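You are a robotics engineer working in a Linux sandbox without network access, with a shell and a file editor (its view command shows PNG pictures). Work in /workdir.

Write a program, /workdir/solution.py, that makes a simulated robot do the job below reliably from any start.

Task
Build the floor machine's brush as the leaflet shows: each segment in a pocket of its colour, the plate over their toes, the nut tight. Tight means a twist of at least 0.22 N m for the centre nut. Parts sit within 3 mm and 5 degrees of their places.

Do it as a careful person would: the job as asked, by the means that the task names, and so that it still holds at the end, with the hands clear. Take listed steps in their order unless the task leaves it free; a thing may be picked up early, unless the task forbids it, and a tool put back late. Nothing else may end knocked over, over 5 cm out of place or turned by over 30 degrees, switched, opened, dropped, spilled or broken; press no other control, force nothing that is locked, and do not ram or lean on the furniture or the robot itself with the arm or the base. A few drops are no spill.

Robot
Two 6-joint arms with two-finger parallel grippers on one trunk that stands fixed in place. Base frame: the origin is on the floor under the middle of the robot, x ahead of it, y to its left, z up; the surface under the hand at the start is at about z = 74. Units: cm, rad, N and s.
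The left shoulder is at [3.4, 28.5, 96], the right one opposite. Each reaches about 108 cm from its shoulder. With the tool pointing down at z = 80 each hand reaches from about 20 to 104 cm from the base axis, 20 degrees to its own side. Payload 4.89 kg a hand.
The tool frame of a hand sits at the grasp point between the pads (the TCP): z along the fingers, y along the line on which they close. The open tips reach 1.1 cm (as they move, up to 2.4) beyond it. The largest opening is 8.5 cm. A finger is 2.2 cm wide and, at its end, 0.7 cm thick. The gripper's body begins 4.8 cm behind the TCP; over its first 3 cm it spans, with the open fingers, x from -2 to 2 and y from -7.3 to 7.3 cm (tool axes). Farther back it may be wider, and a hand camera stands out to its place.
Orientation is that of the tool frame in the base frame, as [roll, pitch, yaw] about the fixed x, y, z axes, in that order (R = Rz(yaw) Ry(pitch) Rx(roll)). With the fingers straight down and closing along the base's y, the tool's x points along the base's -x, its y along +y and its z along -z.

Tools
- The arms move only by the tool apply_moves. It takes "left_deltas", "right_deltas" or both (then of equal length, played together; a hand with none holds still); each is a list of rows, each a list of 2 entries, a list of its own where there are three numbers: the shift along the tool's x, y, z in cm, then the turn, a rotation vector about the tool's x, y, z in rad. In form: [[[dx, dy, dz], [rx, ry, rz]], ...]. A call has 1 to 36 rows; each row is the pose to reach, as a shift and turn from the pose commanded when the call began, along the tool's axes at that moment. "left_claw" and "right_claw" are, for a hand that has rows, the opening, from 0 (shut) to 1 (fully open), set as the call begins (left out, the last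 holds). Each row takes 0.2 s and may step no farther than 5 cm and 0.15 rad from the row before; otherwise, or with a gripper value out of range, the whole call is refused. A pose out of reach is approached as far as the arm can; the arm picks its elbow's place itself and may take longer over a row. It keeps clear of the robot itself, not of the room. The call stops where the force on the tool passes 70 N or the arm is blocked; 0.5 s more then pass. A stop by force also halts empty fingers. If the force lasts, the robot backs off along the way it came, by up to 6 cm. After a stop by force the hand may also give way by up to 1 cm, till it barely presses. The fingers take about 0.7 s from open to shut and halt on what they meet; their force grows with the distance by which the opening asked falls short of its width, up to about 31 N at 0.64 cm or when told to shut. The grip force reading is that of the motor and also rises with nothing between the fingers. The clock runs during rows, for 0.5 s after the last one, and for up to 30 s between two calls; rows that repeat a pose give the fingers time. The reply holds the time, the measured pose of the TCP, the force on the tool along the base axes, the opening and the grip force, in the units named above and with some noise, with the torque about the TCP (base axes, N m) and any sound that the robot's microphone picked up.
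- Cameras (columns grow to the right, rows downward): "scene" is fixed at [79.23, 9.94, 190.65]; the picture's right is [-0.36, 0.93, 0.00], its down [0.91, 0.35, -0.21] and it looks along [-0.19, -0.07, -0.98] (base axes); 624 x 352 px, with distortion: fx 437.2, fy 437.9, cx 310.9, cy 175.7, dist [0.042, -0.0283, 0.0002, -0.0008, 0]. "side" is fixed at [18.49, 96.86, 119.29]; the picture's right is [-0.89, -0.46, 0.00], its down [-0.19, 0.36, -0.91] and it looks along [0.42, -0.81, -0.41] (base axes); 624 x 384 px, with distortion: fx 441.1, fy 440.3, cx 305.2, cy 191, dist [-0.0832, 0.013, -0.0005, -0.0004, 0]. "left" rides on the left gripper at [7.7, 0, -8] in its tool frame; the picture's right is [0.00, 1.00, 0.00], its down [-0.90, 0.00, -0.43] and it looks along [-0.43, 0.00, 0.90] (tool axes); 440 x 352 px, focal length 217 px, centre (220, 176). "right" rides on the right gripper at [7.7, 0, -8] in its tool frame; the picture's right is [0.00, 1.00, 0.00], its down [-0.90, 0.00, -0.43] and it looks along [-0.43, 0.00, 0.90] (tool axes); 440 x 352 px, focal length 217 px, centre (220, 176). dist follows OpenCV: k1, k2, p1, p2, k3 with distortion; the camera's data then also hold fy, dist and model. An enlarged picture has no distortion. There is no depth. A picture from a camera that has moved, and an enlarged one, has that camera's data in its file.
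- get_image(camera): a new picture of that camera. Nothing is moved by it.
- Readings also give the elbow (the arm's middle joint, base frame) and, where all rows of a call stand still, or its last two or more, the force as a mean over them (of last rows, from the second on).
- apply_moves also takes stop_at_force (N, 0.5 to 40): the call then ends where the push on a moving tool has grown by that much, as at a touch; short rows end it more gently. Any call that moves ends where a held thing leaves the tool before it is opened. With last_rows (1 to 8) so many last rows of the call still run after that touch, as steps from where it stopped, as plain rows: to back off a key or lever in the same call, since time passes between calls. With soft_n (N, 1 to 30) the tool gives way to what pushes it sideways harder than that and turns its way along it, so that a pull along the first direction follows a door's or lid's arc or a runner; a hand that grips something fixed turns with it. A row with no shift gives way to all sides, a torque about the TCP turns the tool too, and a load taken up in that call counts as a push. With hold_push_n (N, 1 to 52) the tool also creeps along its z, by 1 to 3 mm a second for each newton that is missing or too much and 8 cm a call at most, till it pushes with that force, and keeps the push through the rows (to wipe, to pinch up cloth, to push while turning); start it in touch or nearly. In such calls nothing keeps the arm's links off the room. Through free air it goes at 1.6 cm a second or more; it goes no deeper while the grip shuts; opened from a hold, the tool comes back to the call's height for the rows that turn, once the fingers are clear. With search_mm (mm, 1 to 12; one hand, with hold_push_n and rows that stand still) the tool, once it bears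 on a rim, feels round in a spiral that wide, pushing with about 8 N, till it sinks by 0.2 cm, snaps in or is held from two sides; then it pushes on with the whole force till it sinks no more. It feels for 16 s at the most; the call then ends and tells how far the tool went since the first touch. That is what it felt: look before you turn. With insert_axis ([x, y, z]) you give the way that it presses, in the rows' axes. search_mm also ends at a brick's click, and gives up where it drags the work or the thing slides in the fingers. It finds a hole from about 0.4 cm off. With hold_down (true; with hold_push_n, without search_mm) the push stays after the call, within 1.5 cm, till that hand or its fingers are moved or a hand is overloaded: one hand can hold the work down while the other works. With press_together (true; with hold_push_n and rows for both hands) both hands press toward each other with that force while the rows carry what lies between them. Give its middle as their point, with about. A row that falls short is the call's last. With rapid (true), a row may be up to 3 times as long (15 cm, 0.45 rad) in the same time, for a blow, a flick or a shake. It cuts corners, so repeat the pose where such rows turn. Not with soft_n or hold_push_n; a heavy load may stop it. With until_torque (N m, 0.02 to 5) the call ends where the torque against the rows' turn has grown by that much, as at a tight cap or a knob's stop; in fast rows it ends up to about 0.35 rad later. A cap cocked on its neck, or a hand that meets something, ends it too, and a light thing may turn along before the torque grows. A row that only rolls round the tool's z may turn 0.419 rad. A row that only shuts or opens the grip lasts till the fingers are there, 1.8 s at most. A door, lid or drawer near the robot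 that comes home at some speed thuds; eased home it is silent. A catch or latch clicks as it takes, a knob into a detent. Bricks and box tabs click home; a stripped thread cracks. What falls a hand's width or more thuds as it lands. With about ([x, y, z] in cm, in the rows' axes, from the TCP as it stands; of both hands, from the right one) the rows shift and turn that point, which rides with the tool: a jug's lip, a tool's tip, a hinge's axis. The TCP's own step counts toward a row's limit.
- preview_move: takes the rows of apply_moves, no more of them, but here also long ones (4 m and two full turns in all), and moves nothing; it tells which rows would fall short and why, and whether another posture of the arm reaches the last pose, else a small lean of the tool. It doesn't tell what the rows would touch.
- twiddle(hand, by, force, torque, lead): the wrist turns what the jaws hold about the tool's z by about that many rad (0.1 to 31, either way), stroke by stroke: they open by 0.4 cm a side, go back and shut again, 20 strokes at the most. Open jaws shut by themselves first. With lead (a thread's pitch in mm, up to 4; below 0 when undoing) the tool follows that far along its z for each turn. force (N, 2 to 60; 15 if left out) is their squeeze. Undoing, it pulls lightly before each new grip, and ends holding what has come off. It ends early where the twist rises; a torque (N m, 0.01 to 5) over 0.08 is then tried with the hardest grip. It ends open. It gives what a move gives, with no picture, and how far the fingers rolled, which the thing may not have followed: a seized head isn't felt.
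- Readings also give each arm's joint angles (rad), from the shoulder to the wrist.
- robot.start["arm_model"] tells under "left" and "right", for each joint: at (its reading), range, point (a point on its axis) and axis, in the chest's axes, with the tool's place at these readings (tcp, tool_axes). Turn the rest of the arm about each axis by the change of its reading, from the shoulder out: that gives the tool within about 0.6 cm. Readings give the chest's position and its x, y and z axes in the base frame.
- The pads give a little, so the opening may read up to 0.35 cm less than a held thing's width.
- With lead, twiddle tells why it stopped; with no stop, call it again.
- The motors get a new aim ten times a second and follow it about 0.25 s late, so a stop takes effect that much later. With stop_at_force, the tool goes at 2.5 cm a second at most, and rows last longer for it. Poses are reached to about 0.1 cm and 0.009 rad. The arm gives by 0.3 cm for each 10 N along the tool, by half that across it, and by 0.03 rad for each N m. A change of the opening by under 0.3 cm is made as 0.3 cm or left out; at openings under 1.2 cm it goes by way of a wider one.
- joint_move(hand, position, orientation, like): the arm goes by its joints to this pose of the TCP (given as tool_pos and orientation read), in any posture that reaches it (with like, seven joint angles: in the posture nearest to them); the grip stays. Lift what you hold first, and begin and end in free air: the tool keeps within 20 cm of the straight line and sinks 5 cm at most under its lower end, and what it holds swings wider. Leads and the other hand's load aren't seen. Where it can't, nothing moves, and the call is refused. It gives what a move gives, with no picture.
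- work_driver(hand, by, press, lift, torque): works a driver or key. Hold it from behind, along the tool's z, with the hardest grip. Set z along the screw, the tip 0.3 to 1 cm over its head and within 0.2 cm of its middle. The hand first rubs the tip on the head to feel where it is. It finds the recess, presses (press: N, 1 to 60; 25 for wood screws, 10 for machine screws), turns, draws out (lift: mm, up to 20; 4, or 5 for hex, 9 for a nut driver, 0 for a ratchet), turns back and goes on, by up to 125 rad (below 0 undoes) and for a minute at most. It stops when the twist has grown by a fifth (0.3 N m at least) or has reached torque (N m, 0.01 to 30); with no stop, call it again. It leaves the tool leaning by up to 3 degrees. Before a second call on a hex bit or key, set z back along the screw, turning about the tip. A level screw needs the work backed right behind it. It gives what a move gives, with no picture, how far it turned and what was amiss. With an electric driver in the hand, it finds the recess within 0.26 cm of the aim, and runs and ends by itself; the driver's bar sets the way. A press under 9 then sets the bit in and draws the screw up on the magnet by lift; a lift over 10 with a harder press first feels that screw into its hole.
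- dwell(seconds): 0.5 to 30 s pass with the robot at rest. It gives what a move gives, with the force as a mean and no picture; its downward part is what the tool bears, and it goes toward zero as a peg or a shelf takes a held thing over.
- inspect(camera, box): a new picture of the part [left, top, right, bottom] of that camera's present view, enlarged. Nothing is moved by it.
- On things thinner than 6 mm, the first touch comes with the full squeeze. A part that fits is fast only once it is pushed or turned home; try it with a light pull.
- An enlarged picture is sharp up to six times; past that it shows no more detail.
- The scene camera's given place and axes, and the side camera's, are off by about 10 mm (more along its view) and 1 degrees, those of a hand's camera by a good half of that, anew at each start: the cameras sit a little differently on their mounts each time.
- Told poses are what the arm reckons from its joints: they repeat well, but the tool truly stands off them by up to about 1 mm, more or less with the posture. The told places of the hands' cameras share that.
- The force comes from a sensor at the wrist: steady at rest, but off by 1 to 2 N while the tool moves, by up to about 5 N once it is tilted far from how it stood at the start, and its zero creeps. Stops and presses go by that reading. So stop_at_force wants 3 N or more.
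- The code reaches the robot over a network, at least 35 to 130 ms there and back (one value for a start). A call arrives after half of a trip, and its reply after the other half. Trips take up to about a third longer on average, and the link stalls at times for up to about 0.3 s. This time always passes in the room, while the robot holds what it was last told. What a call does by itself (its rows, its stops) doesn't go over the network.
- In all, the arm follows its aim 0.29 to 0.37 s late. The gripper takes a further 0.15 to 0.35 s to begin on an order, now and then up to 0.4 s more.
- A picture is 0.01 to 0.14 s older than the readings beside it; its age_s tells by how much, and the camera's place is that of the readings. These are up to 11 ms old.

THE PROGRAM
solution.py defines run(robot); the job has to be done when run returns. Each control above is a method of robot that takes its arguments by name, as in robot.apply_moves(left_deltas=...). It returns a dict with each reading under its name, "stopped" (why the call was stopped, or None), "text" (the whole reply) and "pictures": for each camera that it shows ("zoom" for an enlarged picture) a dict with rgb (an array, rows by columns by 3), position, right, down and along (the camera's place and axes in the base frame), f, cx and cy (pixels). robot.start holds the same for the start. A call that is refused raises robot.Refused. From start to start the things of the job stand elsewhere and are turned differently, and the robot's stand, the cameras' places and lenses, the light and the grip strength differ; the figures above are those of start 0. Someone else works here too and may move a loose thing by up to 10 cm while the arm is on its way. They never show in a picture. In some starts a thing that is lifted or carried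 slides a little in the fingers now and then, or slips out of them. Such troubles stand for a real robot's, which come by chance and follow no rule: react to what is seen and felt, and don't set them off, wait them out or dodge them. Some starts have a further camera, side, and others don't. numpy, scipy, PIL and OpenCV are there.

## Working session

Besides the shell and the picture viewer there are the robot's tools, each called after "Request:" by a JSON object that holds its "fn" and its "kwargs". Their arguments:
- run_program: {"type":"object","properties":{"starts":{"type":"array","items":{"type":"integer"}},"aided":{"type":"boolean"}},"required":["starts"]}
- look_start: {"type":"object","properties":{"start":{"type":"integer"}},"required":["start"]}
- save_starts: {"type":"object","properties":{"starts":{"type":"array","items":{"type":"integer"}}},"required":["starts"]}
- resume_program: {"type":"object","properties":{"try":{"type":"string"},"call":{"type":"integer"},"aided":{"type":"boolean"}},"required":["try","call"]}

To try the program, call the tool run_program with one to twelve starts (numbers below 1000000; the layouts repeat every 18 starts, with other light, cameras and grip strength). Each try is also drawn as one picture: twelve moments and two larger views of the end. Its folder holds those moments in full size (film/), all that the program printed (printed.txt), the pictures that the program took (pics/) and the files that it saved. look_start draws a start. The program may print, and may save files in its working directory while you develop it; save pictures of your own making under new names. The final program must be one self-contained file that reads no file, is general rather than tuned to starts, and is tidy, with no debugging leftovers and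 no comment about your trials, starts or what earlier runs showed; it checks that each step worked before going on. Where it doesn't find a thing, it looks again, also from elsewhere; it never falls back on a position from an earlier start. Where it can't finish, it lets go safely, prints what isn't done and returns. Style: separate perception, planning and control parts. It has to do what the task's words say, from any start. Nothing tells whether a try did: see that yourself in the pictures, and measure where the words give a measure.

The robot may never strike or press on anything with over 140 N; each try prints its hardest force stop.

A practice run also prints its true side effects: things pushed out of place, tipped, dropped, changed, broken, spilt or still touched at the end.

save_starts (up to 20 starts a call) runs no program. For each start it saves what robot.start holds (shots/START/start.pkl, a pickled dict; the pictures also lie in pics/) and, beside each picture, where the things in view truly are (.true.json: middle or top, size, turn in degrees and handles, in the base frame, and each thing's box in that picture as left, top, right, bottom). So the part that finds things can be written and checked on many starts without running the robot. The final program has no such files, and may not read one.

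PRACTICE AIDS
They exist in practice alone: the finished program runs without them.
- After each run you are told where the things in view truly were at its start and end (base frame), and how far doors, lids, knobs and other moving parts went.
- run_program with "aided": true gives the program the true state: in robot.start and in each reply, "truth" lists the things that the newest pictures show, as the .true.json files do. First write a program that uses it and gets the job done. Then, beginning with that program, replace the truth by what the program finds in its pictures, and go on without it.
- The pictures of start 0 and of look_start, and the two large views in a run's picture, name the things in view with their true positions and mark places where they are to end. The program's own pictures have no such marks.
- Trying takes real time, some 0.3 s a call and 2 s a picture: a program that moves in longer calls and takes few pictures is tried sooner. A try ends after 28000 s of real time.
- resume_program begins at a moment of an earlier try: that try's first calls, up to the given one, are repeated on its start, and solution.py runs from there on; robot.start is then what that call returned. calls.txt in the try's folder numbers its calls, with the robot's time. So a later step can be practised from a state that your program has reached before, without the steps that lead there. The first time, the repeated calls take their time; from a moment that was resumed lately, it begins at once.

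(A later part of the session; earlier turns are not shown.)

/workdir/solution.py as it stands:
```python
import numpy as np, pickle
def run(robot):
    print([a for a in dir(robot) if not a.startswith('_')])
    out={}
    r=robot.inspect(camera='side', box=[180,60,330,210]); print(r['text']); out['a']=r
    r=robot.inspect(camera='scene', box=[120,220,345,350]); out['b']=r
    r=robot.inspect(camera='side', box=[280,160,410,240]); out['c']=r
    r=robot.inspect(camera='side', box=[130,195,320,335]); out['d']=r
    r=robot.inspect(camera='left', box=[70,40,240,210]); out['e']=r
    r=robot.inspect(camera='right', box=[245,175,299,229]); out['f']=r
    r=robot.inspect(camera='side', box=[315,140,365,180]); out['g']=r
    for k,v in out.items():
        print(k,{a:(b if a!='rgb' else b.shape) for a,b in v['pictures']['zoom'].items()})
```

Request:
{"fn": "run_program", "kwargs": {"starts": [0]}}

```text
start 0: the program ran to its end; ended at 1 s after 7 calls; force stops 0; side effects: none; picture: runs/002_start0/film.png
truly, at the start (base frame, cm): brush disc middle [54.9, 7.7, 76.5], turned 3.0 degrees; brush segment middle [75.4, 47.9, 76.5], turned -81.0 degrees; brush segment middle [70.4, 38.9, 76.5], turned 3.0 degrees; brush segment middle [48.3, -31.0, 76.5], turned 60.0 degrees; brush segment middle [73.7, 29.5, 76.5], turned -105.0 degrees; brush segment middle [50.8, -11.4, 76.5], turned -169.0 degrees; brush segment middle [67.8, -43.0, 76.5], turned 119.0 degrees; brush segment middle [56.6, 30.9, 76.5], turned -31.0 degrees; brush segment middle [76.7, -30.8, 76.5], turned -113.0 degrees; clamp plate middle [58.8, 53.2, 74.8], turned 55.0 degrees; centre nut middle [66.2, -16.7, 74.8], turned -38.0 degrees; brush leaflet middle [86.1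, -2.6, 87.3], turned -86.0 degrees
truly, at the end (base frame, cm): brush disc middle [54.9, 7.7, 76.5], turned 3.0 degrees; brush segment middle [75.4, 47.9, 76.5], turned -81.0 degrees; brush segment middle [70.4, 38.9, 76.5], turned 3.0 degrees; brush segment middle [48.3, -31.0, 76.5], turned 60.0 degrees; brush segment middle [73.7, 29.5, 76.5], turned -105.0 degrees; brush segment middle [50.8, -11.4, 76.5], turned -169.0 degrees; brush segment middle [67.8, -43.0, 76.5], turned 119.0 degrees; brush segment middle [56.6, 30.9, 76.5], turned -31.0 degrees; brush segment middle [76.7, -30.8, 76.5], turned -113.0 degrees; clamp plate middle [58.8, 53.2, 74.8], turned 55.0 degrees; centre nut middle [66.2, -16.7, 74.8], turned -38.0 degrees; brush leaflet middle [86.1, -2.6, 87.3], turned -86.0 degrees
['Refused', 'start']
2.51 times; it has an f, cx and cy of its own
a {'position': array([ 18.49,  96.86, 119.29]), 'right': array([-0.8872, -0.4615,  0.    ]), 'down': array([-0.1872,  0.3599, -0.914 ]), 'along': array([ 0.4218, -0.8109, -0.4057]), 'f': 1107.6, 'cx': 439.7, 'cy': 333.8, 'age_s': 0.049, 'rgb': (382, 624, 3)}
b {'position': array([ 79.23,   9.94, 190.65]), 'right': array([-0.3608,  0.9326,  0.    ]), 'down': array([ 0.9122,  0.353 , -0.2079]), 'along': array([-0.1939, -0.075 , -0.9781]), 'f': 1186.3, 'cx': 522.5, 'cy': -119.1, 'age_s': 0.096, 'rgb': (350, 624, 3)}
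c {'position': array([ 18.49,  96.86, 119.29]), 'right': array([-0.8872, -0.4615,  0.    ]), 'down': array([-0.1872,  0.3599, -0.914 ]), 'along': array([ 0.4218, -0.8109, -0.4057]), 'f': 2089.4, 'cx': 121.9, 'cy': 147.8, 'age_s': 0.088, 'rgb': (382, 624, 3)}
d {'position': array([ 18.49,  96.86, 119.29]), 'right': array([-0.8872, -0.4615,  0.    ]), 'down': array([-0.1872,  0.3599, -0.914 ]), 'along': array([ 0.4218, -0.8109, -0.4057]), 'f': 1173.5, 'cx': 530.1, 'cy': -10.8, 'age_s': 0.075, 'rgb': (382, 624, 3)}
e {'position': array([ 44.97,  19.32, 113.23]), 'right': array([0.e+00, 1.e+00, 2.e-04]), 'down': array([ 9.027e-01, -1.000e-04,  4.303e-01]), 'along': array([ 4.303e-01,  1.000e-04, -9.027e-01]), 'f': 450.1, 'cx': 354.6, 'cy': 281.6, 'age_s': 0.049, 'rgb': (352, 440, 3)}
f {'position': array([ 45.43, -26.28, 107.22]), 'right': array([-1.e-04,  1.e+00, -2.e-04]), 'down': array([9.022e-01, 1.000e-04, 4.314e-01]), 'along': array([ 4.314e-01, -2.000e-04, -9.022e-01]), 'f': 1417.1, 'cx': -119.0, 'cy': 6.5, 'age_s': 0.032, 'rgb': (352, 440, 3)}
g {'position': array([ 18.49,  96.86, 119.29]), 'right': array([-0.8872, -0.4615,  0.    ]), 'down': array([-0.1872,  0.3599, -0.914 ]), 'along': array([ 0.4218, -0.8109, -0.4057]), 'f': 4192.5, 'cx': -19.6, 'cy': 486.4, 'age_s': 0.101, 'rgb': (382, 624, 3)}
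```

View /workdir/view/scenes0.png

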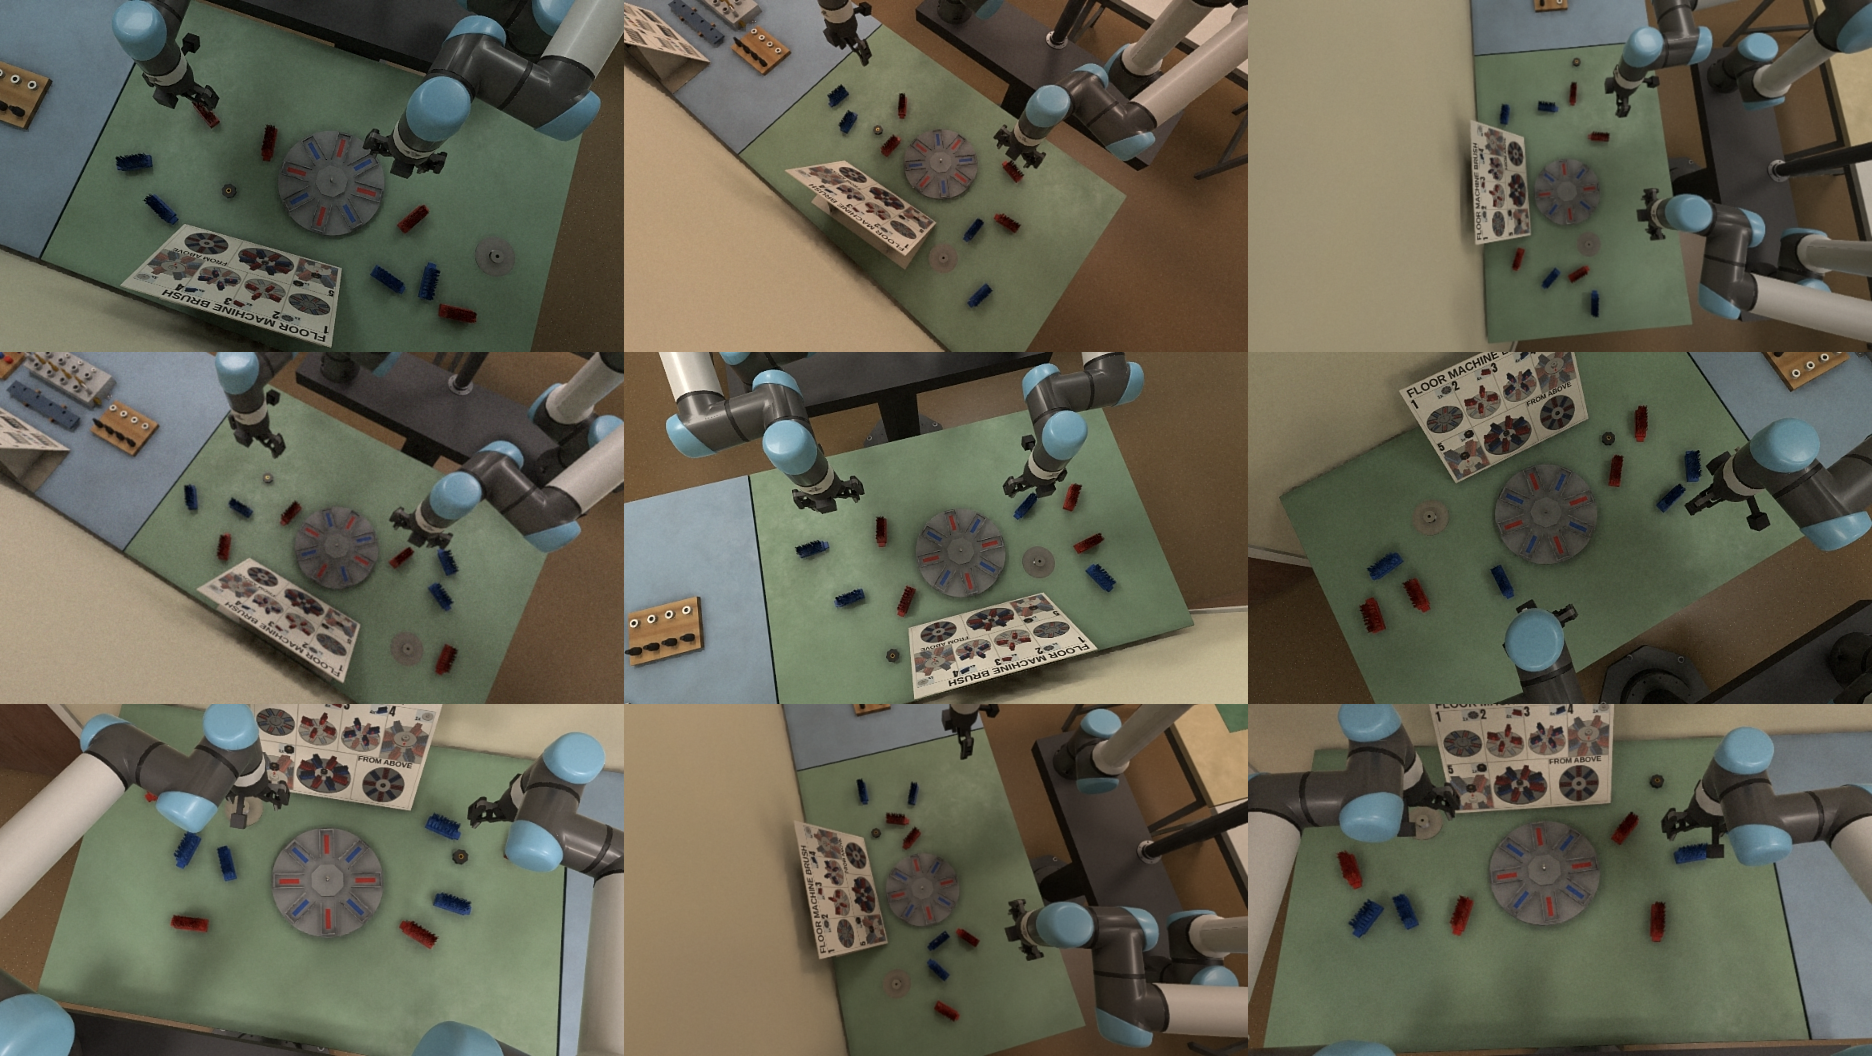

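```bash
cd /workdir; ls -R runs/002_start0 | head -50; cat runs/002_start0/calls.txt; python3 -c "
import glob, numpy as np
from PIL import Image
fs=sorted(glob.glob('runs/002_start0/pics/*zoom*.png'))
print(fs)
W=Image.new('RGB',(1872,1150))
for i,f in enumerate(fs):
    W.paste(Image.open(f),((i%3)*624,(i//3)*384))
W.save('view/z.png')
"
```

```text
runs/002_start0:
calls.txt
film
film.png
pics
printed.txt
solution.py

runs/002_start0/film:
00_0s.png
01_0s.png
02_0s.png
03_0s.png
04_0s.png
05_0s.png
06_1s.png
07_1s.png
08_1s.png
09_1s.png
10_1s.png
11_1s.png

runs/002_start0/pics:
000_left.json
000_left.png
000_right.json
000_right.png
000_scene.json
000_scene.png
000_side.json
000_side.png
001_zoom.json
001_zoom.png
002_zoom.json
002_zoom.png
003_zoom.json
003_zoom.png
004_zoom.json
004_zoom.png
005_zoom.json
005_zoom.png
006_zoom.json
006_zoom.png
007_zoom.json
007_zoom.png
1 0.1 s inspect
2 0.2 s inspect
3 0.3 s inspect
4 0.5 s inspect
5 0.6 s inspect
6 0.7 s inspect
7 0.8 s inspect
['runs/002_start0/pics/001_zoom.png', 'runs/002_start0/pics/002_zoom.png', 'runs/002_start0/pics/003_zoom.png', 'runs/002_start0/pics/004_zoom.png', 'runs/002_start0/pics/005_zoom.png', 'runs/002_start0/pics/006_zoom.png', 'runs/002_start0/pics/007_zoom.png']
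```

View /workdir/view/z.png

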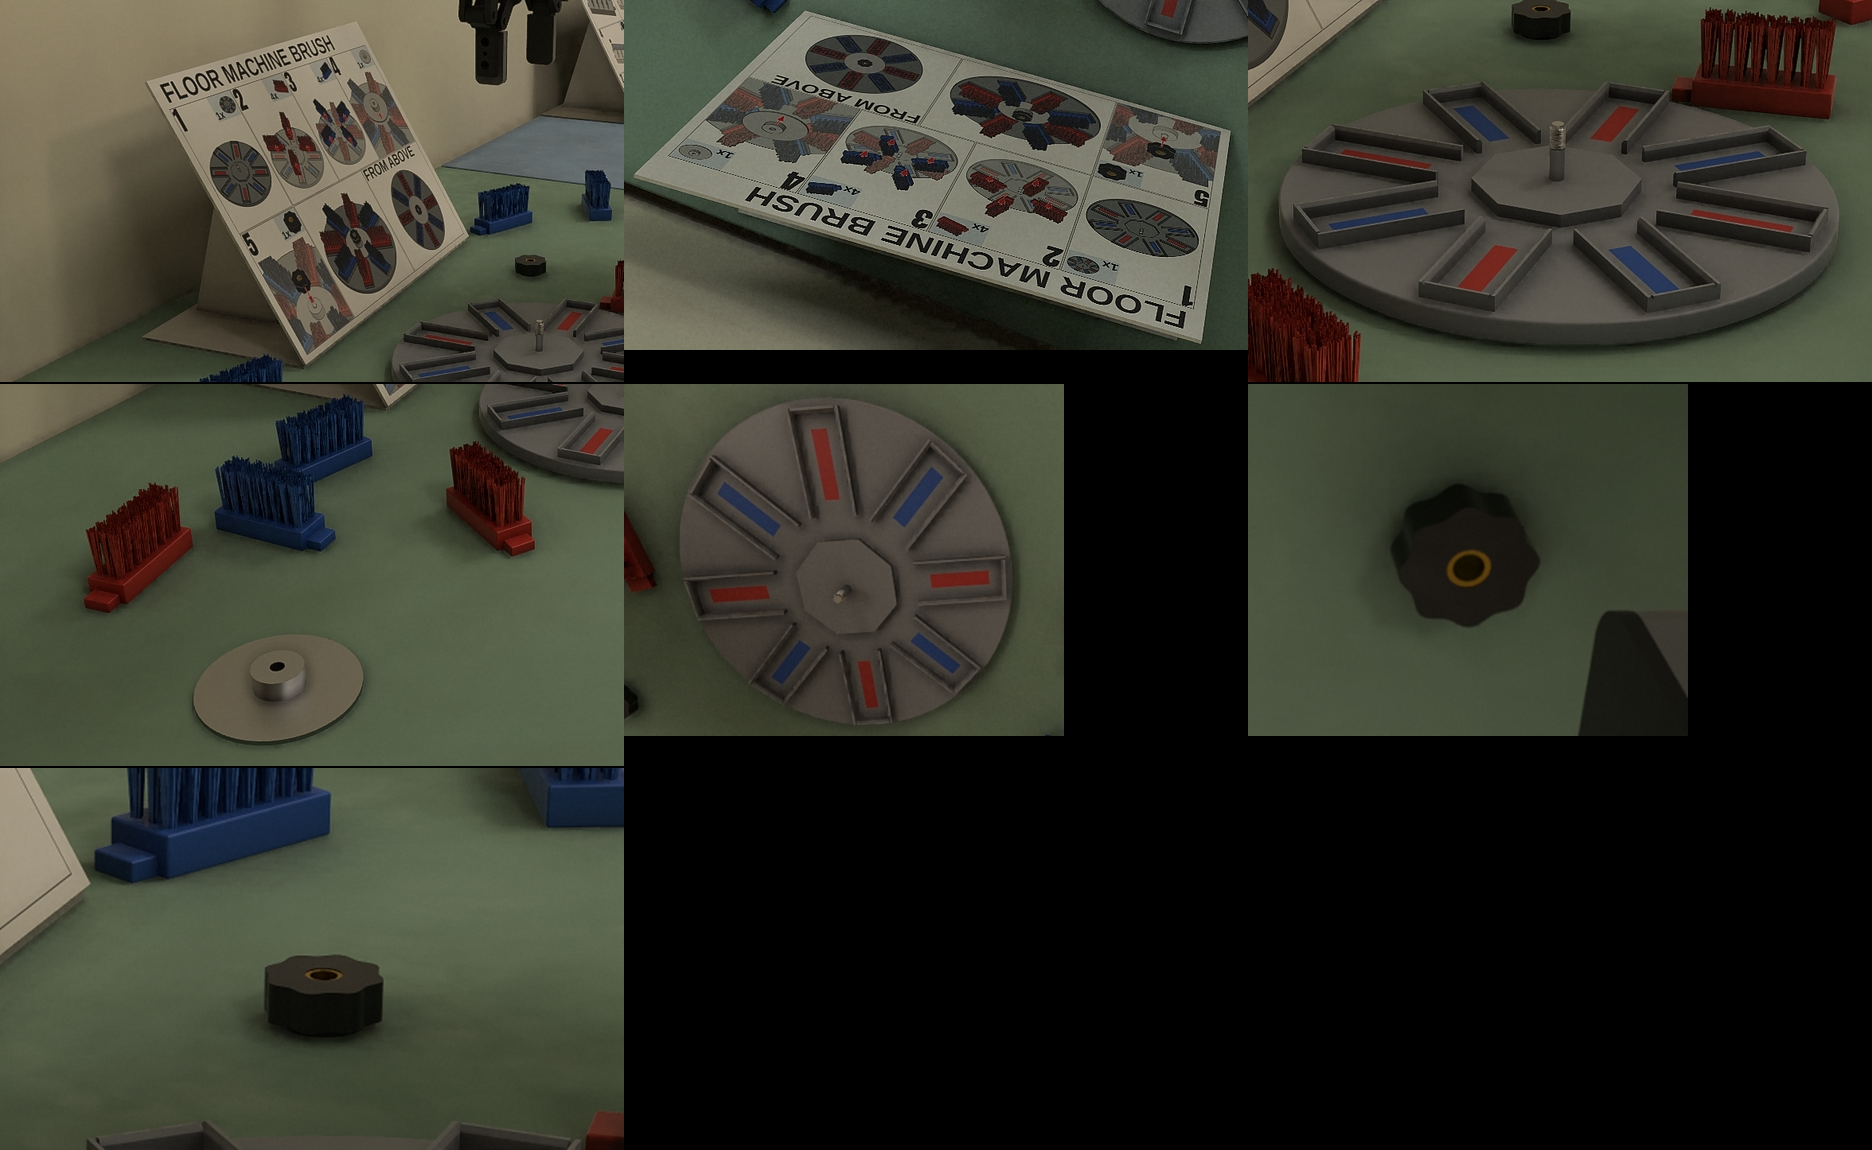

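```bash
mkdir -p /workdir/dev; cd /workdir; cat > dev/explib.py <<'EOF'
import numpy as np, pickle, cv2, math
from scipy.spatial.transform import Rotation as Rot
np.set_printoptions(precision=3, suppress=True, linewidth=160)
def down(yaw):
    "tool pointing down, tool x along azimuth yaw"
    c,s=math.cos(yaw),math.sin(yaw)
    return np.array([[c,s,0],[s,-c,0],[0,0,-1.]])
CAMP=np.array([7.7,0,-8.]); CAMA=np.array([-0.431,0,0.902])
class Bot:
    def __init__(s,robot):
        s.r=robot; s.last=dict(robot.start); s.log=[]
    def call(s,name,**k):
        rep=getattr(s.r,name)(**k)
        for a,b in rep.items():
            if a!='pictures': s.last[a]=b
        return rep
    def pose(s,h):
        return np.array(s.last[h+'_tool_pos'],float), Rot.from_euler('xyz',s.last[h+'_orientation']).as_matrix()
    def go(s,h,p,R=None,step=4.5,claw=None,hold=0,**k):
        p0,R0=s.pose(h)
        if R is None: R=R0
        d=R0.T@(np.array(p,float)-p0); rv=Rot.from_matrix(R0.T@R).as_rotvec()
        n=max(1,int(math.ceil(max(np.linalg.norm(d)/step,np.linalg.norm(rv)/0.14))))
        n=min(n,36)
        rows=[[list(d*(i+1)/n),list(rv*(i+1)/n)] for i in range(n)]
        rows+= [rows[-1]]*min(hold,36-n)
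        a={h+'_deltas':rows}
        if claw is not None: a[h+'_claw']=claw
        rep=s.call('apply_moves',**a,**k)
        p1,R1=s.pose(h)
        print(h,'go',np.array(p,float),'->',p1,'rot err',Rot.from_matrix(R.T@R1).as_rotvec(),'stop',rep['stopped'],'F',rep.get(h+'_wrist_force'),'w',rep.get(h+'_width'),rep.get(h+'_finger_force'),'t',rep.get('time'),list(rep.get('pictures',{})))
        return rep
    def look_at(s,h,target,dist,yaw,pitch=0.0):
        R=down(yaw)@Rot.from_rotvec([0,pitch,0]).as_matrix()
        p=np.array(target,float)-R@(CAMP+CAMA*dist)
        return s.go(h,p,R)
    def snap(s,cam,tag,box=None):
        rep=s.call('get_image',camera=cam) if box is None else s.call('inspect',camera=cam,box=box)
        pic=rep['pictures']['zoom' if box else cam]
        s.log.append(dict(tag=tag,cam=cam,pic=pic,pose={h:s.pose(h) for h in('left','right')},truth=rep.get('truth'),joints={h:s.last[h+'_joint angles'] for h in ('left','right')}))
        return pic
    def save(s,name='log.pkl'):
        pickle.dump(s.log,open(name,'wb'))
EOF
cat > dev/e1.py <<'EOF'
def run(robot):
    b=Bot(robot); pi=math.pi
    print(robot.start.get('truth'))
    rep=b.go('right',[45,-45,105]); print(rep['text'])
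    D=[54.9,7.7,75.2]
    for i,(yaw,dist,pitch) in enumerate([(pi,32,0.2),(pi+1.2,30,0.3),(pi+2.2,34,0.4),(pi+0.3,28,0.),(pi-1.2,32,0.3),(pi-2.2,30,0.0),(pi-0.5,45,0.43)]):
        b.look_at('left',D,dist,yaw,pitch); b.snap('left','disc')
        b.snap('left','disczoom',[110,88,330,264])
    b.look_at('left',[84,-2.6,87.3],38,pi,-0.35); b.snap('left','leaf')
    for box in ([90,80,230,192],[210,80,350,192],[90,170,230,282],[210,170,350,282]): b.snap('left','leafz',box)
    b.go('left',[50,30,100],down(pi))
    S=[56.6,30.9,76]
    a=math.radians(-31)
    for i,(yaw,dist,pitch) in enumerate([(a+pi,22,0.),(a+pi+1.57,22,0.),(a+pi+1.57,22,-0.5),(a+pi+0.7,22,0.43),(a+pi-1.57,22,-0.3)]):
        if i==4: b.look_at('left',S,dist,a+pi,pitch)
        b.look_at('left',S,dist,yaw,pitch); b.snap('left','seg',[155,124,285,228])
    b.go('left',[50,40,100],down(pi))
    for i,(yaw,dist,pitch) in enumerate([(pi,22,0.43),(pi,22,-0.5),(pi+1.5,22,0)]):
        b.look_at('left',[58.8,53.2,75],dist,yaw,pitch); b.snap('left','plate',[155,124,285,228])
    b.go('left',[50,40,100],down(pi))
    for i,(yaw,dist,pitch) in enumerate([(pi,20,0.43),(pi,20,-0.5),(pi+1.0,20,0)]):
        b.look_at('right',[66.2,-16.7,75],dist,yaw,pitch); b.snap('right','nut',[183,146,257,206])
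    b.save()
EOF
cat dev/explib.py dev/e1.py > solution.py
```

```text
(no output)
```

Request:
{"fn": "run_program", "kwargs": {"starts": [0], "aided": true}}

```text
start 0: the program ran to its end; ended at 65 s after 54 calls; force stops 0; side effects: none; picture: runs/003_start0/film.png
truly, at the start (base frame, cm): brush disc middle [54.9, 7.7, 76.5], turned 3.0 degrees; brush segment middle [75.4, 47.9, 76.5], turned -81.0 degrees; brush segment middle [70.4, 38.9, 76.5], turned 3.0 degrees; brush segment middle [48.3, -31.0, 76.5], turned 60.0 degrees; brush segment middle [73.7, 29.5, 76.5], turned -105.0 degrees; brush segment middle [50.8, -11.4, 76.5], turned -169.0 degrees; brush segment middle [67.8, -43.0, 76.5], turned 119.0 degrees; brush segment middle [56.6, 30.9, 76.5], turned -31.0 degrees; brush segment middle [76.7, -30.8, 76.5], turned -113.0 degrees; clamp plate middle [58.8, 53.2, 74.8], turned 55.0 degrees; centre nut middle [66.2, -16.7, 74.8], turned -38.0 degrees; brush leaflet middle [86.1, -2.6, 87.3], turned -86.0 degrees
truly, at the end (base frame, cm): brush disc middle [54.9, 7.7, 76.5], turned 3.0 degrees; brush segment middle [75.4, 47.9, 76.5], turned -81.0 degrees; brush segment middle [70.4, 38.9, 76.5], turned 3.0 degrees; brush segment middle [48.3, -31.0, 76.5], turned 60.0 degrees; brush segment middle [73.7, 29.5, 76.5], turned -105.0 degrees; brush segment middle [50.8, -11.4, 76.5], turned -169.0 degrees; brush segment middle [67.8, -43.0, 76.5], turned 119.0 degrees; brush segment middle [56.6, 30.9, 76.5], turned -31.0 degrees; brush segment middle [76.7, -30.8, 76.5], turned -113.0 degrees; clamp plate middle [58.8, 53.2, 74.8], turned 55.0 degrees; centre nut middle [66.2, -16.7, 74.8], turned -38.0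 degrees; brush leaflet middle [86.1, -2.6, 87.3], turned -86.0 degrees
op None F [-0.1, 0.1, -0.3] w 8.53 0.0 t 15.4 []
left go [57.978 11.928 94.26 ] -> [58.01 11.88 94.27] rot err [-0.002 -0.002  0.003] stop None F [0.1, -0.7, 0.1] w 8.53 0.1 t 17.9 []
left go [ 57.494   6.283 109.698] -> [ 57.47   6.29 109.68] rot err [ 0.001 -0.001 -0.004] stop None F [-0.3, 0.5, 0.1] w 8.53 0.0 t 21.5 []
left go [ 66.838  -2.6   109.007] -> [ 66.91  -2.62 108.96] rot err [-0.     0.006  0.003] stop None F [-0.1, -0.9, -0.4] w 8.53 0.0 t 23.8 []
left go [ 50.  30. 100.] -> [49.9  29.97 99.97] rot err [ 0.006 -0.004  0.004] stop None F [0.2, -0.2, 0.1] w 8.53 0.1 t 26.9 []
left go [55.073 31.818 87.844] -> [55.12 31.92 87.81] rot err [-0.006  0.005 -0.005] stop None F [0.2, -0.1, 0.6] w 8.53 0.1 t 28.4 []
left go [55.681 29.373 87.844] -> [55.68 29.36 87.86] rot err [-0.002  0.003  0.002] stop None F [0.1, 0.1, -0.1] w 8.53 0.1 t 31.6 []
left go [52.865 24.695 85.54 ] -> [52.83 24.69 85.56] rot err [-0.001  0.001 -0.001] stop None F [0.4, -1.0, 0.0] w 8.53 0.0 t 33.3 []
left go [59.876 31.425 87.509] -> [59.88 31.41 87.59] rot err [-0.    -0.004 -0.003] stop None F [-0.5, 0.6, 0.8] w 8.53 0.1 t 35.9 []
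left go [52.141 33.58  86.788] -> [52.15 33.59 86.68] rot err [-0.003 -0.     0.003] stop None F [0.0, -0.4, -0.5] w 8.53 0.1 t 38.3 []
left go [59.276 35.362 86.788] -> [59.28 35.41 86.75] rot err [-0.003 -0.004  0.002] stop None F [-0.9, 0.1, 0.2] w 8.53 0.1 t 41.4 []
left go [ 50.  40. 100.] -> [ 50.06  39.94 100.07] rot err [-0.004  0.    -0.006] stop None F [0.3, -0.4, -0.1] w 8.53 0.1 t 45.5 []
left go [62.118 53.2   86.509] -> [62.17 53.1  86.49] rot err [0.001 0.003 0.006] stop None F [-0.1, -0.2, 1.1] w 8.53 0.0 t 47.2 []
left go [51.558 53.2   84.54 ] -> [51.52 53.2  84.51] rot err [ 0.001  0.001 -0.001] stop None F [0.6, -1.2, -0.8] w 8.53 0.1 t 49.4 []
left go [58.674 51.422 86.844] -> [58.68 51.45 86.84] rot err [ 0.002 -0.    -0.005] stop None F [0.0, -0.3, -0.1] w 8.53 0.1 t 52.8 []
left go [ 50.  40. 100.] -> [49.96 39.98 99.97] rot err [-0.002 -0.002  0.004] stop None F [0.3, 0.0, -0.4] w 8.53 0.1 t 55.8 []
right go [ 69.549 -16.7    84.51 ] -> [ 69.61 -16.79  84.52] rot err [ 0.002 -0.002 -0.   ] stop None F [0.4, 0.2, 0.7] w 8.53 0.1 t 59.3 []
right go [ 60.579 -16.7    83.37 ] -> [ 60.57 -16.6   83.35] rot err [-0.003  0.006  0.001] stop None F [0.2, -0.3, 0.6] w 8.53 0.1 t 62.4 []
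right go [ 65.703 -17.474  85.04 ] -> [ 65.67 -17.51  85.16] rot err [-0.     0.    -0.002] stop None F [-0.3, 0.4, 0.4] w 8.53 0.0 t 64.9 []
```

```bash
cd /workdir; ls runs/003_start0; sed -n 2,28p runs/003_start0/printed.txt | cut -c1-200; cat > dev/mont.py <<'EOF'
import numpy as np
from PIL import Image
def mont(ims, out, cols=4, scale=1.0, gain=1.0):
    ims=[Image.fromarray(np.clip(np.asarray(i)*gain,0,255).astype(np.uint8)) if gain!=1 else Image.fromarray(np.asarray(i)) for i in ims]
    if scale!=1: ims=[i.resize((int(i.width*scale),int(i.height*scale)),Image.LANCZOS) for i in ims]
    w=max(i.width for i in ims); h=max(i.height for i in ims)
    rows=(len(ims)+cols-1)//cols
    W=Image.new('RGB',(w*min(cols,len(ims)),h*rows))
    for k,i in enumerate(ims): W.paste(i,((k%cols)*w,(k//cols)*h))
    W.save(out)
EOF
python3 -c "
import pickle,sys
sys.path.insert(0,'dev')
from mont import *
L=pickle.load(open('runs/003_start0/log.pkl','rb'))
mont([l['pic']['rgb'] for l in L if l['tag'] in('leafz',)],'view/a.png',2,1.3,1.4)
mont([l['pic']['rgb'] for l in L if l['tag'] in('seg','plate','nut')],'view/b.png',4,1,1.6)
"
```

```text
calls.txt
film
film.png
log.pkl
pics
printed.txt
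solution.py
right go [ 45. -45. 105.] -> [ 44.93 -45.04 105.02] rot err [-0.003 -0.003 -0.   ] stop None F [0.1, 0.9, 0.1] w 8.53 0.1 t 1.7 []
time: 1.7
left_tool_pos: [52.62, 19.26, 105.29]
left_orientation: [-3.14, 0.0, 3.142]
left_wrist_force: [0.5, -0.2, -0.1]
left_moment: [0.02, 0.08, 0.0]
left_width: 8.53
left_finger_force: 0.1
left_joint angles: [0.192, 0.045, 0.0, 1.756, 1.801, 1.569, 0.192]
left_elbow: [7.79, 40.88, 138.5]
right_tool_pos: [44.93, -45.04, 105.02]
right_orientation: [3.138, 0.003, -3.141]
right_wrist_force: [0.1, 0.9, 0.1]
right_moment: [-0.13, 0.03, 0.0]
right_width: 8.53
right_finger_force: 0.1
right_joint angles: [-0.429, -0.281, 0.0, 2.049, 1.768, 1.567, -0.431]
right_elbow: [-4.5, -36.4, 136.8]
right joints allow a turn about the tool's z of: [3.491, -2.618]
chest position: [0.0, -0.0, 95.98]
chest axes: [[1.0, -0.0001, 0.0], [0.0001, 1.0, 0.0], [0.0, 0.0, 1.0]]
left go [53.074  7.7   96.858] -> [53.03  7.7  96.78] rot err [ 0.001  0.003 -0.001] stop None F [0.1, 1.1, 0.1] w 8.53 0.0 t 3.2 []
left go [55.131  8.293 94.954] -> [55.25  8.3  95.05] rot err [ 0.002 -0.003  0.004] stop None F [-0.5, 0.2, 0.7] w 8.53 0.1 t 5.9 []
left go [53.474  9.658 98.787] -> [53.42  9.63 98.75] rot err [ 0.003  0.001 -0.006] stop None F [0.1, -0.6, -0.8] w 8.53 0.0 t 8.5 []
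left go [50.727  6.409 92.456] -> [50.69  6.41 92.44] rot err [-0.004  0.002  0.006] stop None F [-0.2, -0.1, 0.1] w 8.53 0.0 t 12.2 []
left go [55.025  7.378 96.932] -> [55.03  7.46 96.94] rot err [-0.001 -0.002 -0.004] stop None F [-0.1, 0.1, -0.3] w 8.53 0.0 t 15.4 []
left go [57.978 11.928 94.26 ] -> [58.01 11.88 94.27] rot err [-0.002 -0.002  0.003] stop None F [0.1, -0.7, 0.1] w 8.53 0.1 t 17.9 []
```

View /workdir/view/a.png

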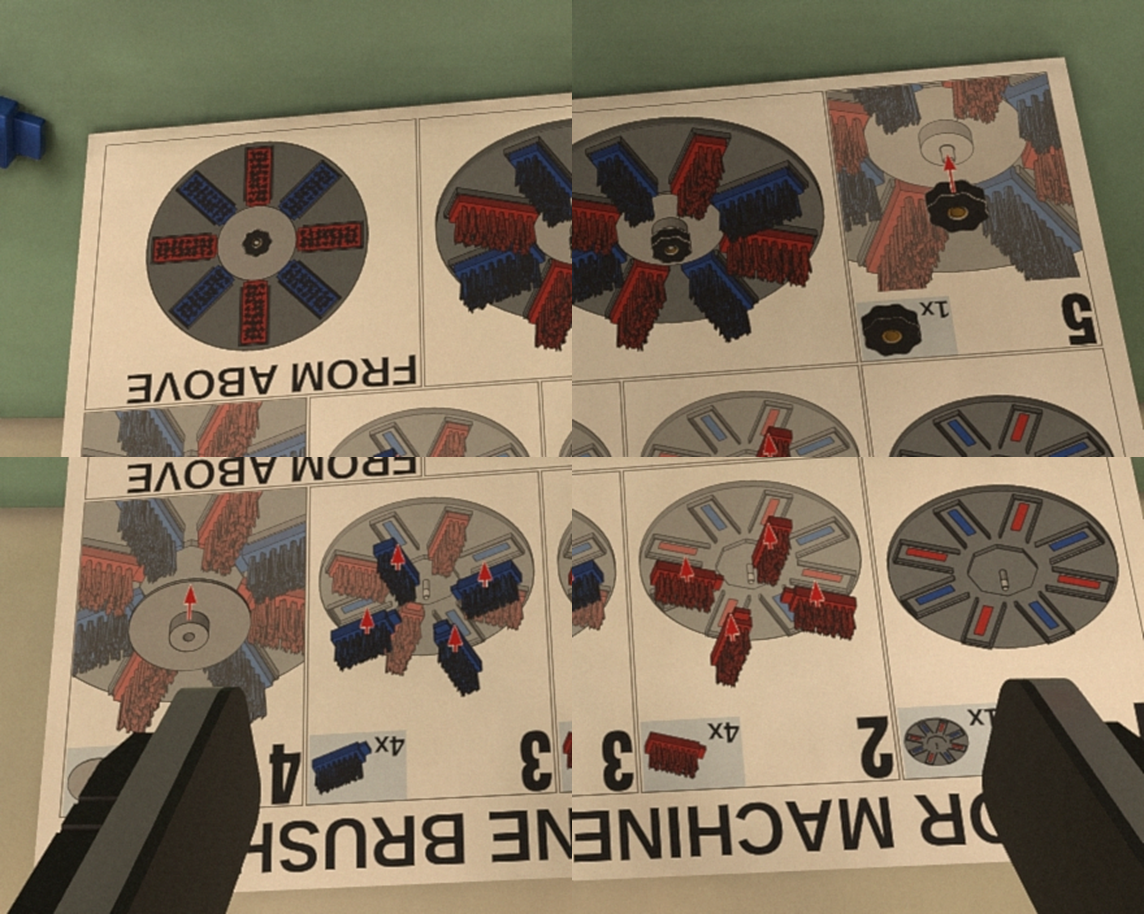

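View /workdir/view/b.png

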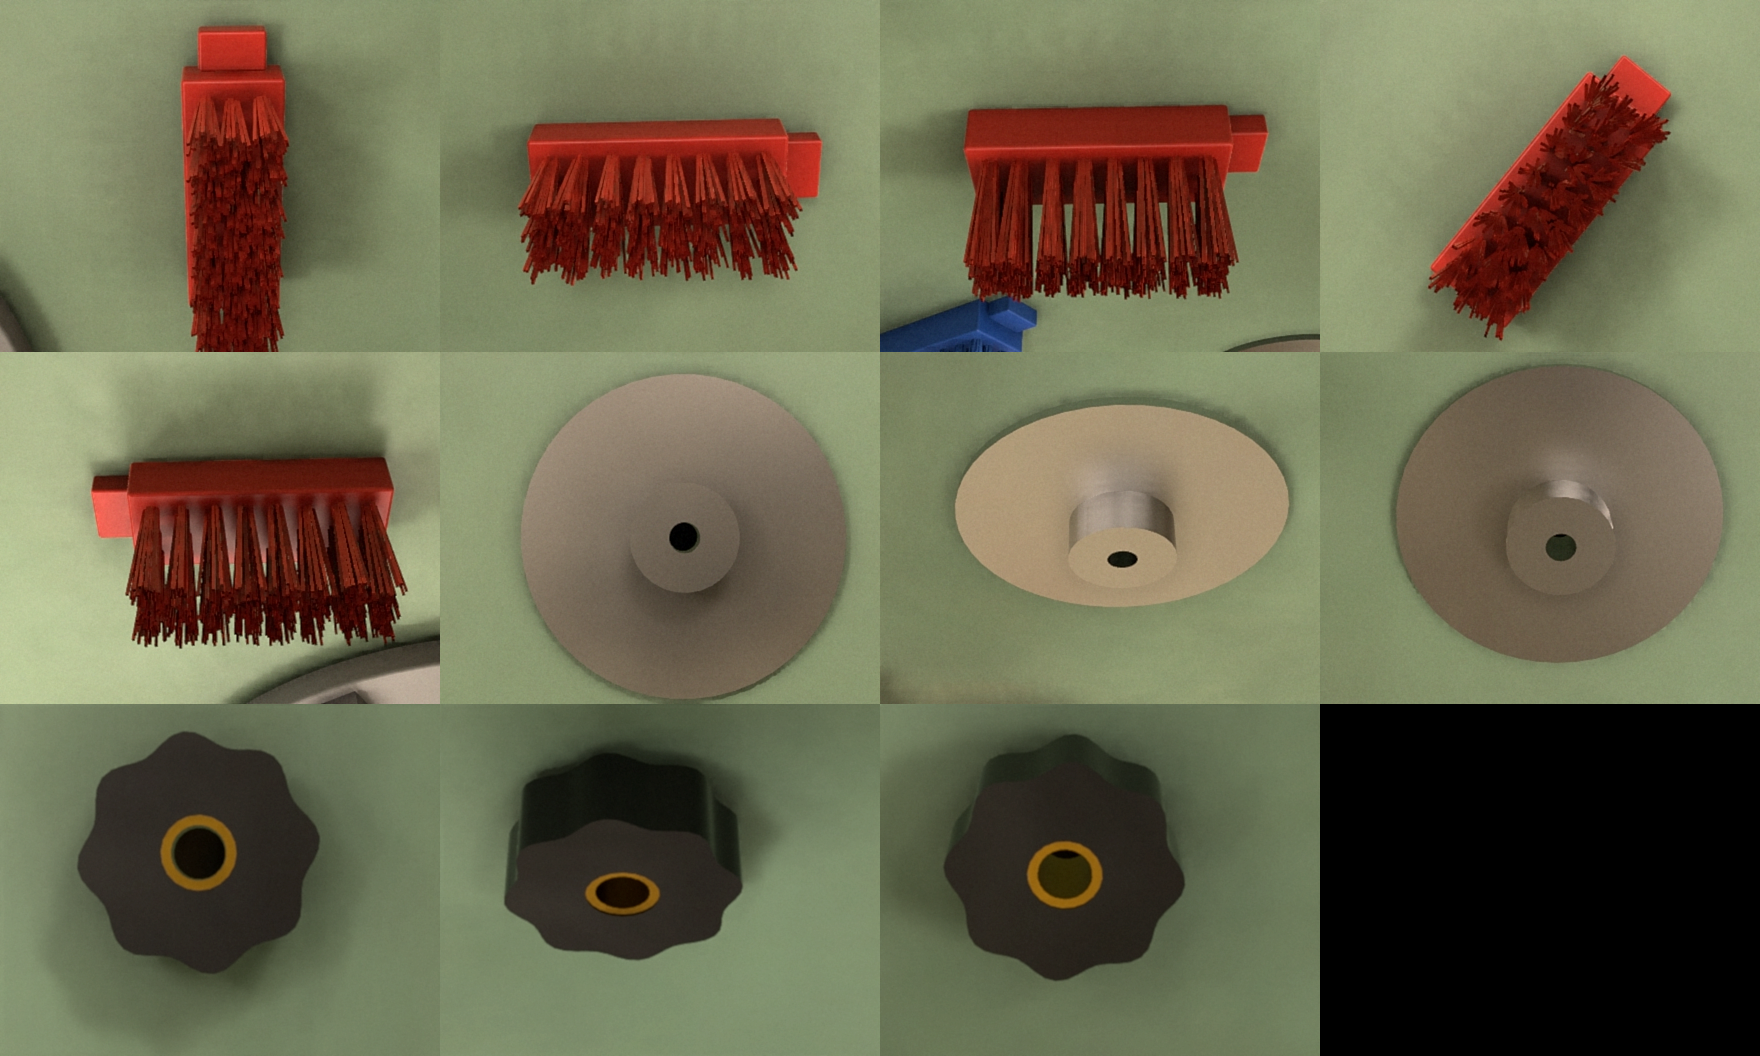

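```bash
cd /workdir; python3 -c "
import pickle,sys
sys.path.insert(0,'dev')
from mont import *
L=pickle.load(open('runs/003_start0/log.pkl','rb'))
mont([l['pic']['rgb'] for l in L if l['tag'] in('disc','disczoom')][:12],'view/a.png',4,1,1.4)
"
```

```text
(no output)
```

View /workdir/view/a.png

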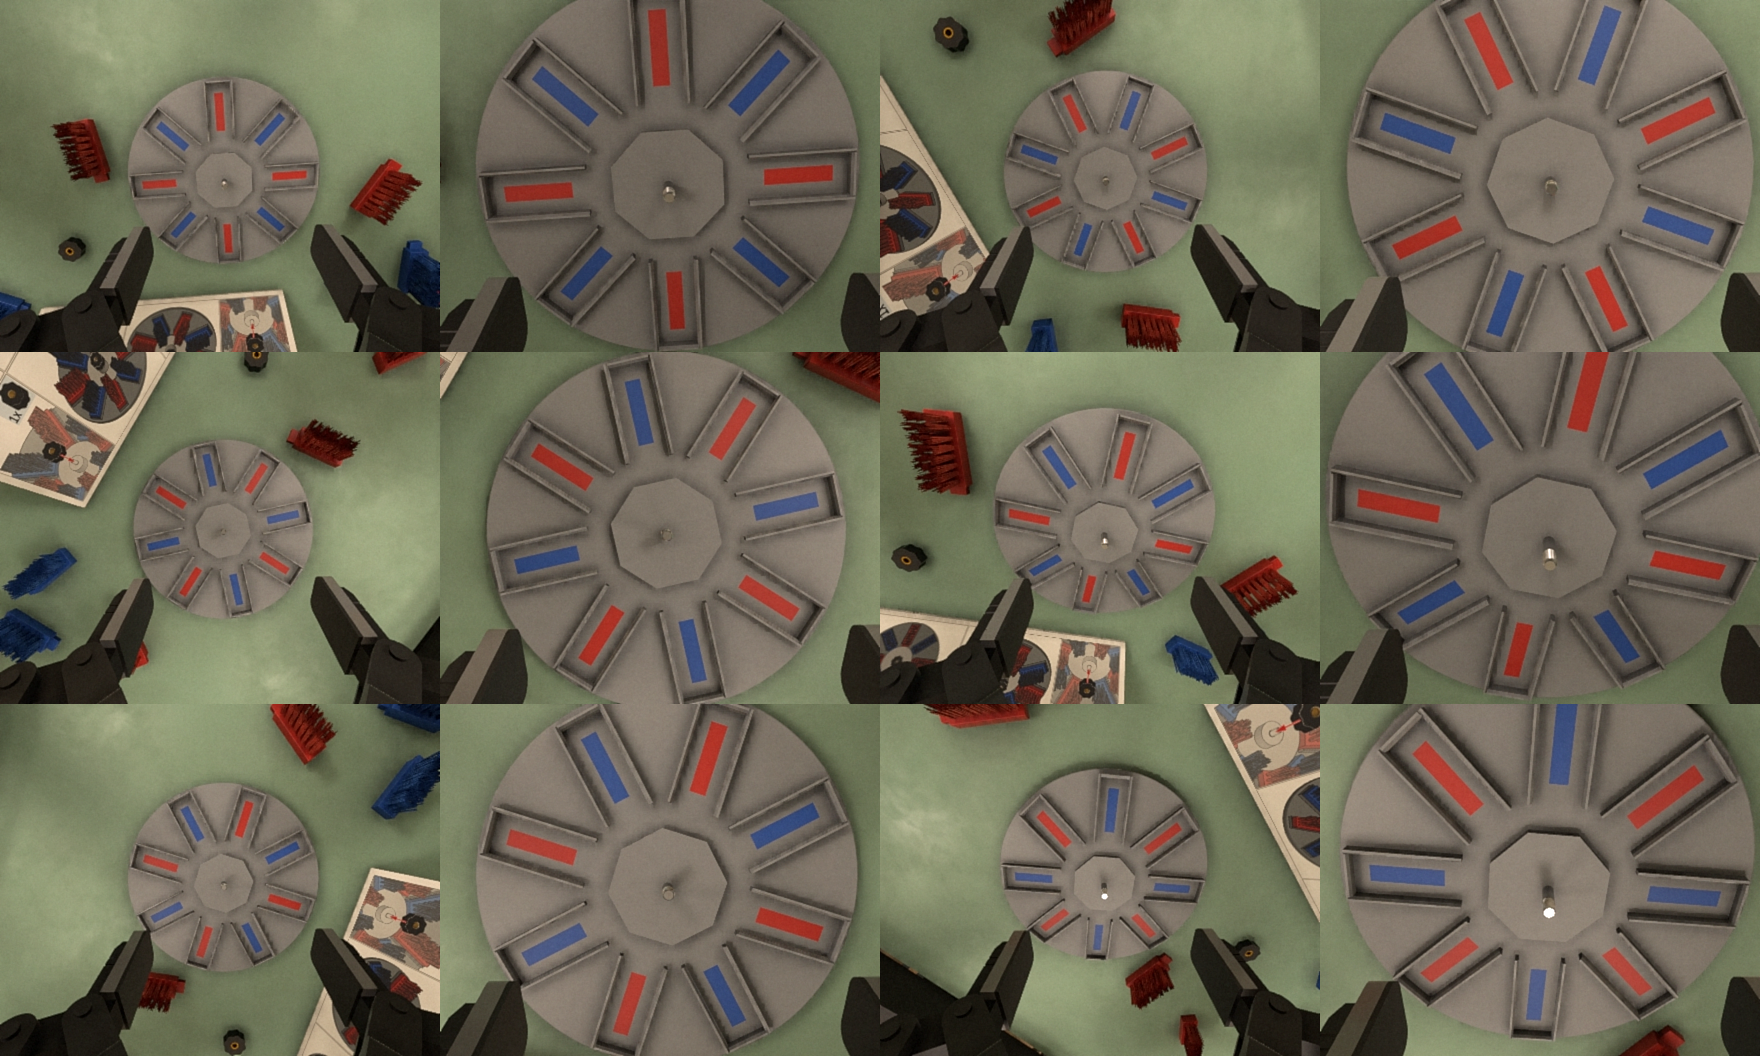

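```bash
cd /workdir; cat > dev/cal0.py <<'EOF'
import pickle,sys,numpy as np,cv2
from scipy.optimize import least_squares
from scipy.spatial.transform import Rotation as Rot
np.set_printoptions(precision=3, suppress=True, linewidth=160)
L=pickle.load(open('runs/003_start0/log.pkl','rb'))
def cam(pic,x=np.zeros(6)):
    R=np.column_stack([pic['right'],pic['down'],pic['along']]); u,s,v=np.linalg.svd(R); R=u@v
    return np.array(pic['position'])+R@x[:3], R@Rot.from_rotvec(x[3:6]).as_matrix()
def proj(pic,x,P):
    p,R=cam(pic,x); q=(np.atleast_2d(P)-p)@R
    return np.column_stack([pic['cx']+pic['f']*q[:,0]/q[:,2],pic['cy']+pic['f']*q[:,1]/q[:,2]])
def back(pic,x,uv,z):
    p,R=cam(pic,x); d=np.column_stack([(uv[:,0]-pic['cx'])/pic['f'],(uv[:,1]-pic['cy'])/pic['f'],np.ones(len(uv))])@R.T
    t=(z-p[2])/d[:,2]; return p+d*t[:,None], t**2/np.abs(d[:,2])/pic['f']**2
OFF=0.5
def marks(pic,x):
    im=pic['rgb'].astype(float); out=[]
    for col,ch in (('r',im[...,0]-im[...,1]),('b',im[...,2]-im[...,0])):
        s=im.sum(2)+30
        n,lab,st,_=cv2.connectedComponentsWithStats(((ch/s)>(0.2 if col=='r' else 0.1)).astype(np.uint8))
        for i in range(1,n):
            if st[i,4]<60: continue
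            m=(lab==i).astype(np.uint8); big=cv2.dilate(m,np.ones((5,5)))>0; ring=(cv2.dilate(m,np.ones((7,7)))>0)&~big
            core=cv2.erode(m,np.ones((3,3)))>0
            if not core.any() or big[0].any() or big[-1].any() or big[:,0].any() or big[:,-1].any(): continue
            lo,hi=np.median(ch[ring]),np.median(ch[core])
            v,u=np.nonzero(big); w=np.clip(((ch[big]-lo)/(hi-lo)-0.5)*1.5+0.5,0,1)
            P,a=back(pic,x,np.column_stack([u,v])+OFF,75.2); w=w*a
            c=(P*w[:,None]).sum(0)/w.sum(); cov=np.cov(P[:,:2].T,aweights=w,ddof=0); e=np.sqrt(12*np.linalg.eigvalsh(cov))
            if np.linalg.norm(c[:2]-[54.9,7.7])<12 and 4<e[1]<6.5: out.append((col,c,e,proj(pic,x,c)[0]))
    return out
if __name__=='__main__':
  for OFF in (0,0.5):
    x=np.zeros(6)
    for it in range(2):
        obs=[]
        for l in L:
            if l['tag'].startswith('disc'):
                for col,c,e,uv in marks(l['pic'],x):
                    k=round((np.degrees(np.arctan2(c[1]-7.7,c[0]-54.9))-3)/45)%8
                    obs.append((l['pic'],k,uv,e,col))
        def res(v):
            r=[]
            for pic,k,uv,e,col in obs:
                a=v[9]+k*np.pi/4
                r+=list((proj(pic,v[:6],[v[6]+v[10]*np.cos(a),v[7]+v[10]*np.sin(a),v[8]])[0]-uv)*217/pic['f'])
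            return np.array(r)
        s=least_squares(res,[0,0,0,0,0,0,54.9,7.7,75.2,0.05,9.5]); x=s.x[:6]
        print(OFF,len(obs),s.x,np.degrees(s.x[9]),np.std(s.fun),np.mean([o[3] for o in obs],0))
    print(np.sqrt(np.diag(np.linalg.inv(s.jac.T@s.jac)))*np.std(s.fun))
    print([(o[1],o[4]) for o in obs[:8]])
  pickle.dump(s.x,open('dev/cal0.pkl','wb'))
  for l in L[:14:2]:
    p,R=l['pose']['left']; c,C=cam(l['pic']); print(R.T@(c-p),Rot.from_matrix(R.T@C).as_rotvec())
EOF
python3 dev/cal0.py
```

```text
0 110 [-0.654 -0.247  0.039  0.003  0.004  0.009 54.973  7.775 75.343  0.06   9.483] 3.4469704624749253 0.14630310705198774 [1.2   4.968]
0 110 [-0.655 -0.247  0.041  0.003  0.004  0.008 54.973  7.775 75.342  0.061  9.483] 3.488160544862562 0.14654115829375997 [1.196 4.948]
[0.016 0.023 0.068 0.001 0.    0.003 0.002 0.002 0.018 0.003 0.02 ]
[(4, 'r'), (2, 'r'), (6, 'r'), (0, 'r'), (3, 'b'), (5, 'b'), (1, 'b'), (7, 'b')]
0.5 110 [-0.658 -0.258  0.04   0.004  0.003  0.012 54.973  7.774 75.34   0.057  9.483] 3.281393146121803 0.10098778221471899 [1.201 4.971]
0.5 110 [-0.66  -0.259  0.043  0.004  0.003  0.011 54.973  7.774 75.339  0.058  9.483] 3.3222522099159995 0.10105025947681905 [1.196 4.948]
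[0.011 0.016 0.047 0.    0.    0.002 0.002 0.002 0.013 0.002 0.014]
[(4, 'r'), (2, 'r'), (6, 'r'), (0, 'r'), (3, 'b'), (5, 'b'), (1, 'b'), (7, 'b')]
[ 7.64   0.029 -7.953] [-0.35  -0.35   1.543]
[ 7.595 -0.027 -7.956] [-0.349 -0.349  1.541]
[ 7.626 -0.051 -7.965] [-0.35  -0.349  1.545]
[ 7.614  0.121 -7.964] [-0.346 -0.35   1.542]
[ 7.686  0.105 -7.933] [-0.347 -0.349  1.542]
[ 7.753 -0.022 -7.906] [-0.349 -0.348  1.542]
[ 7.649  0.094 -7.97 ] [-0.348 -0.349  1.544]
```

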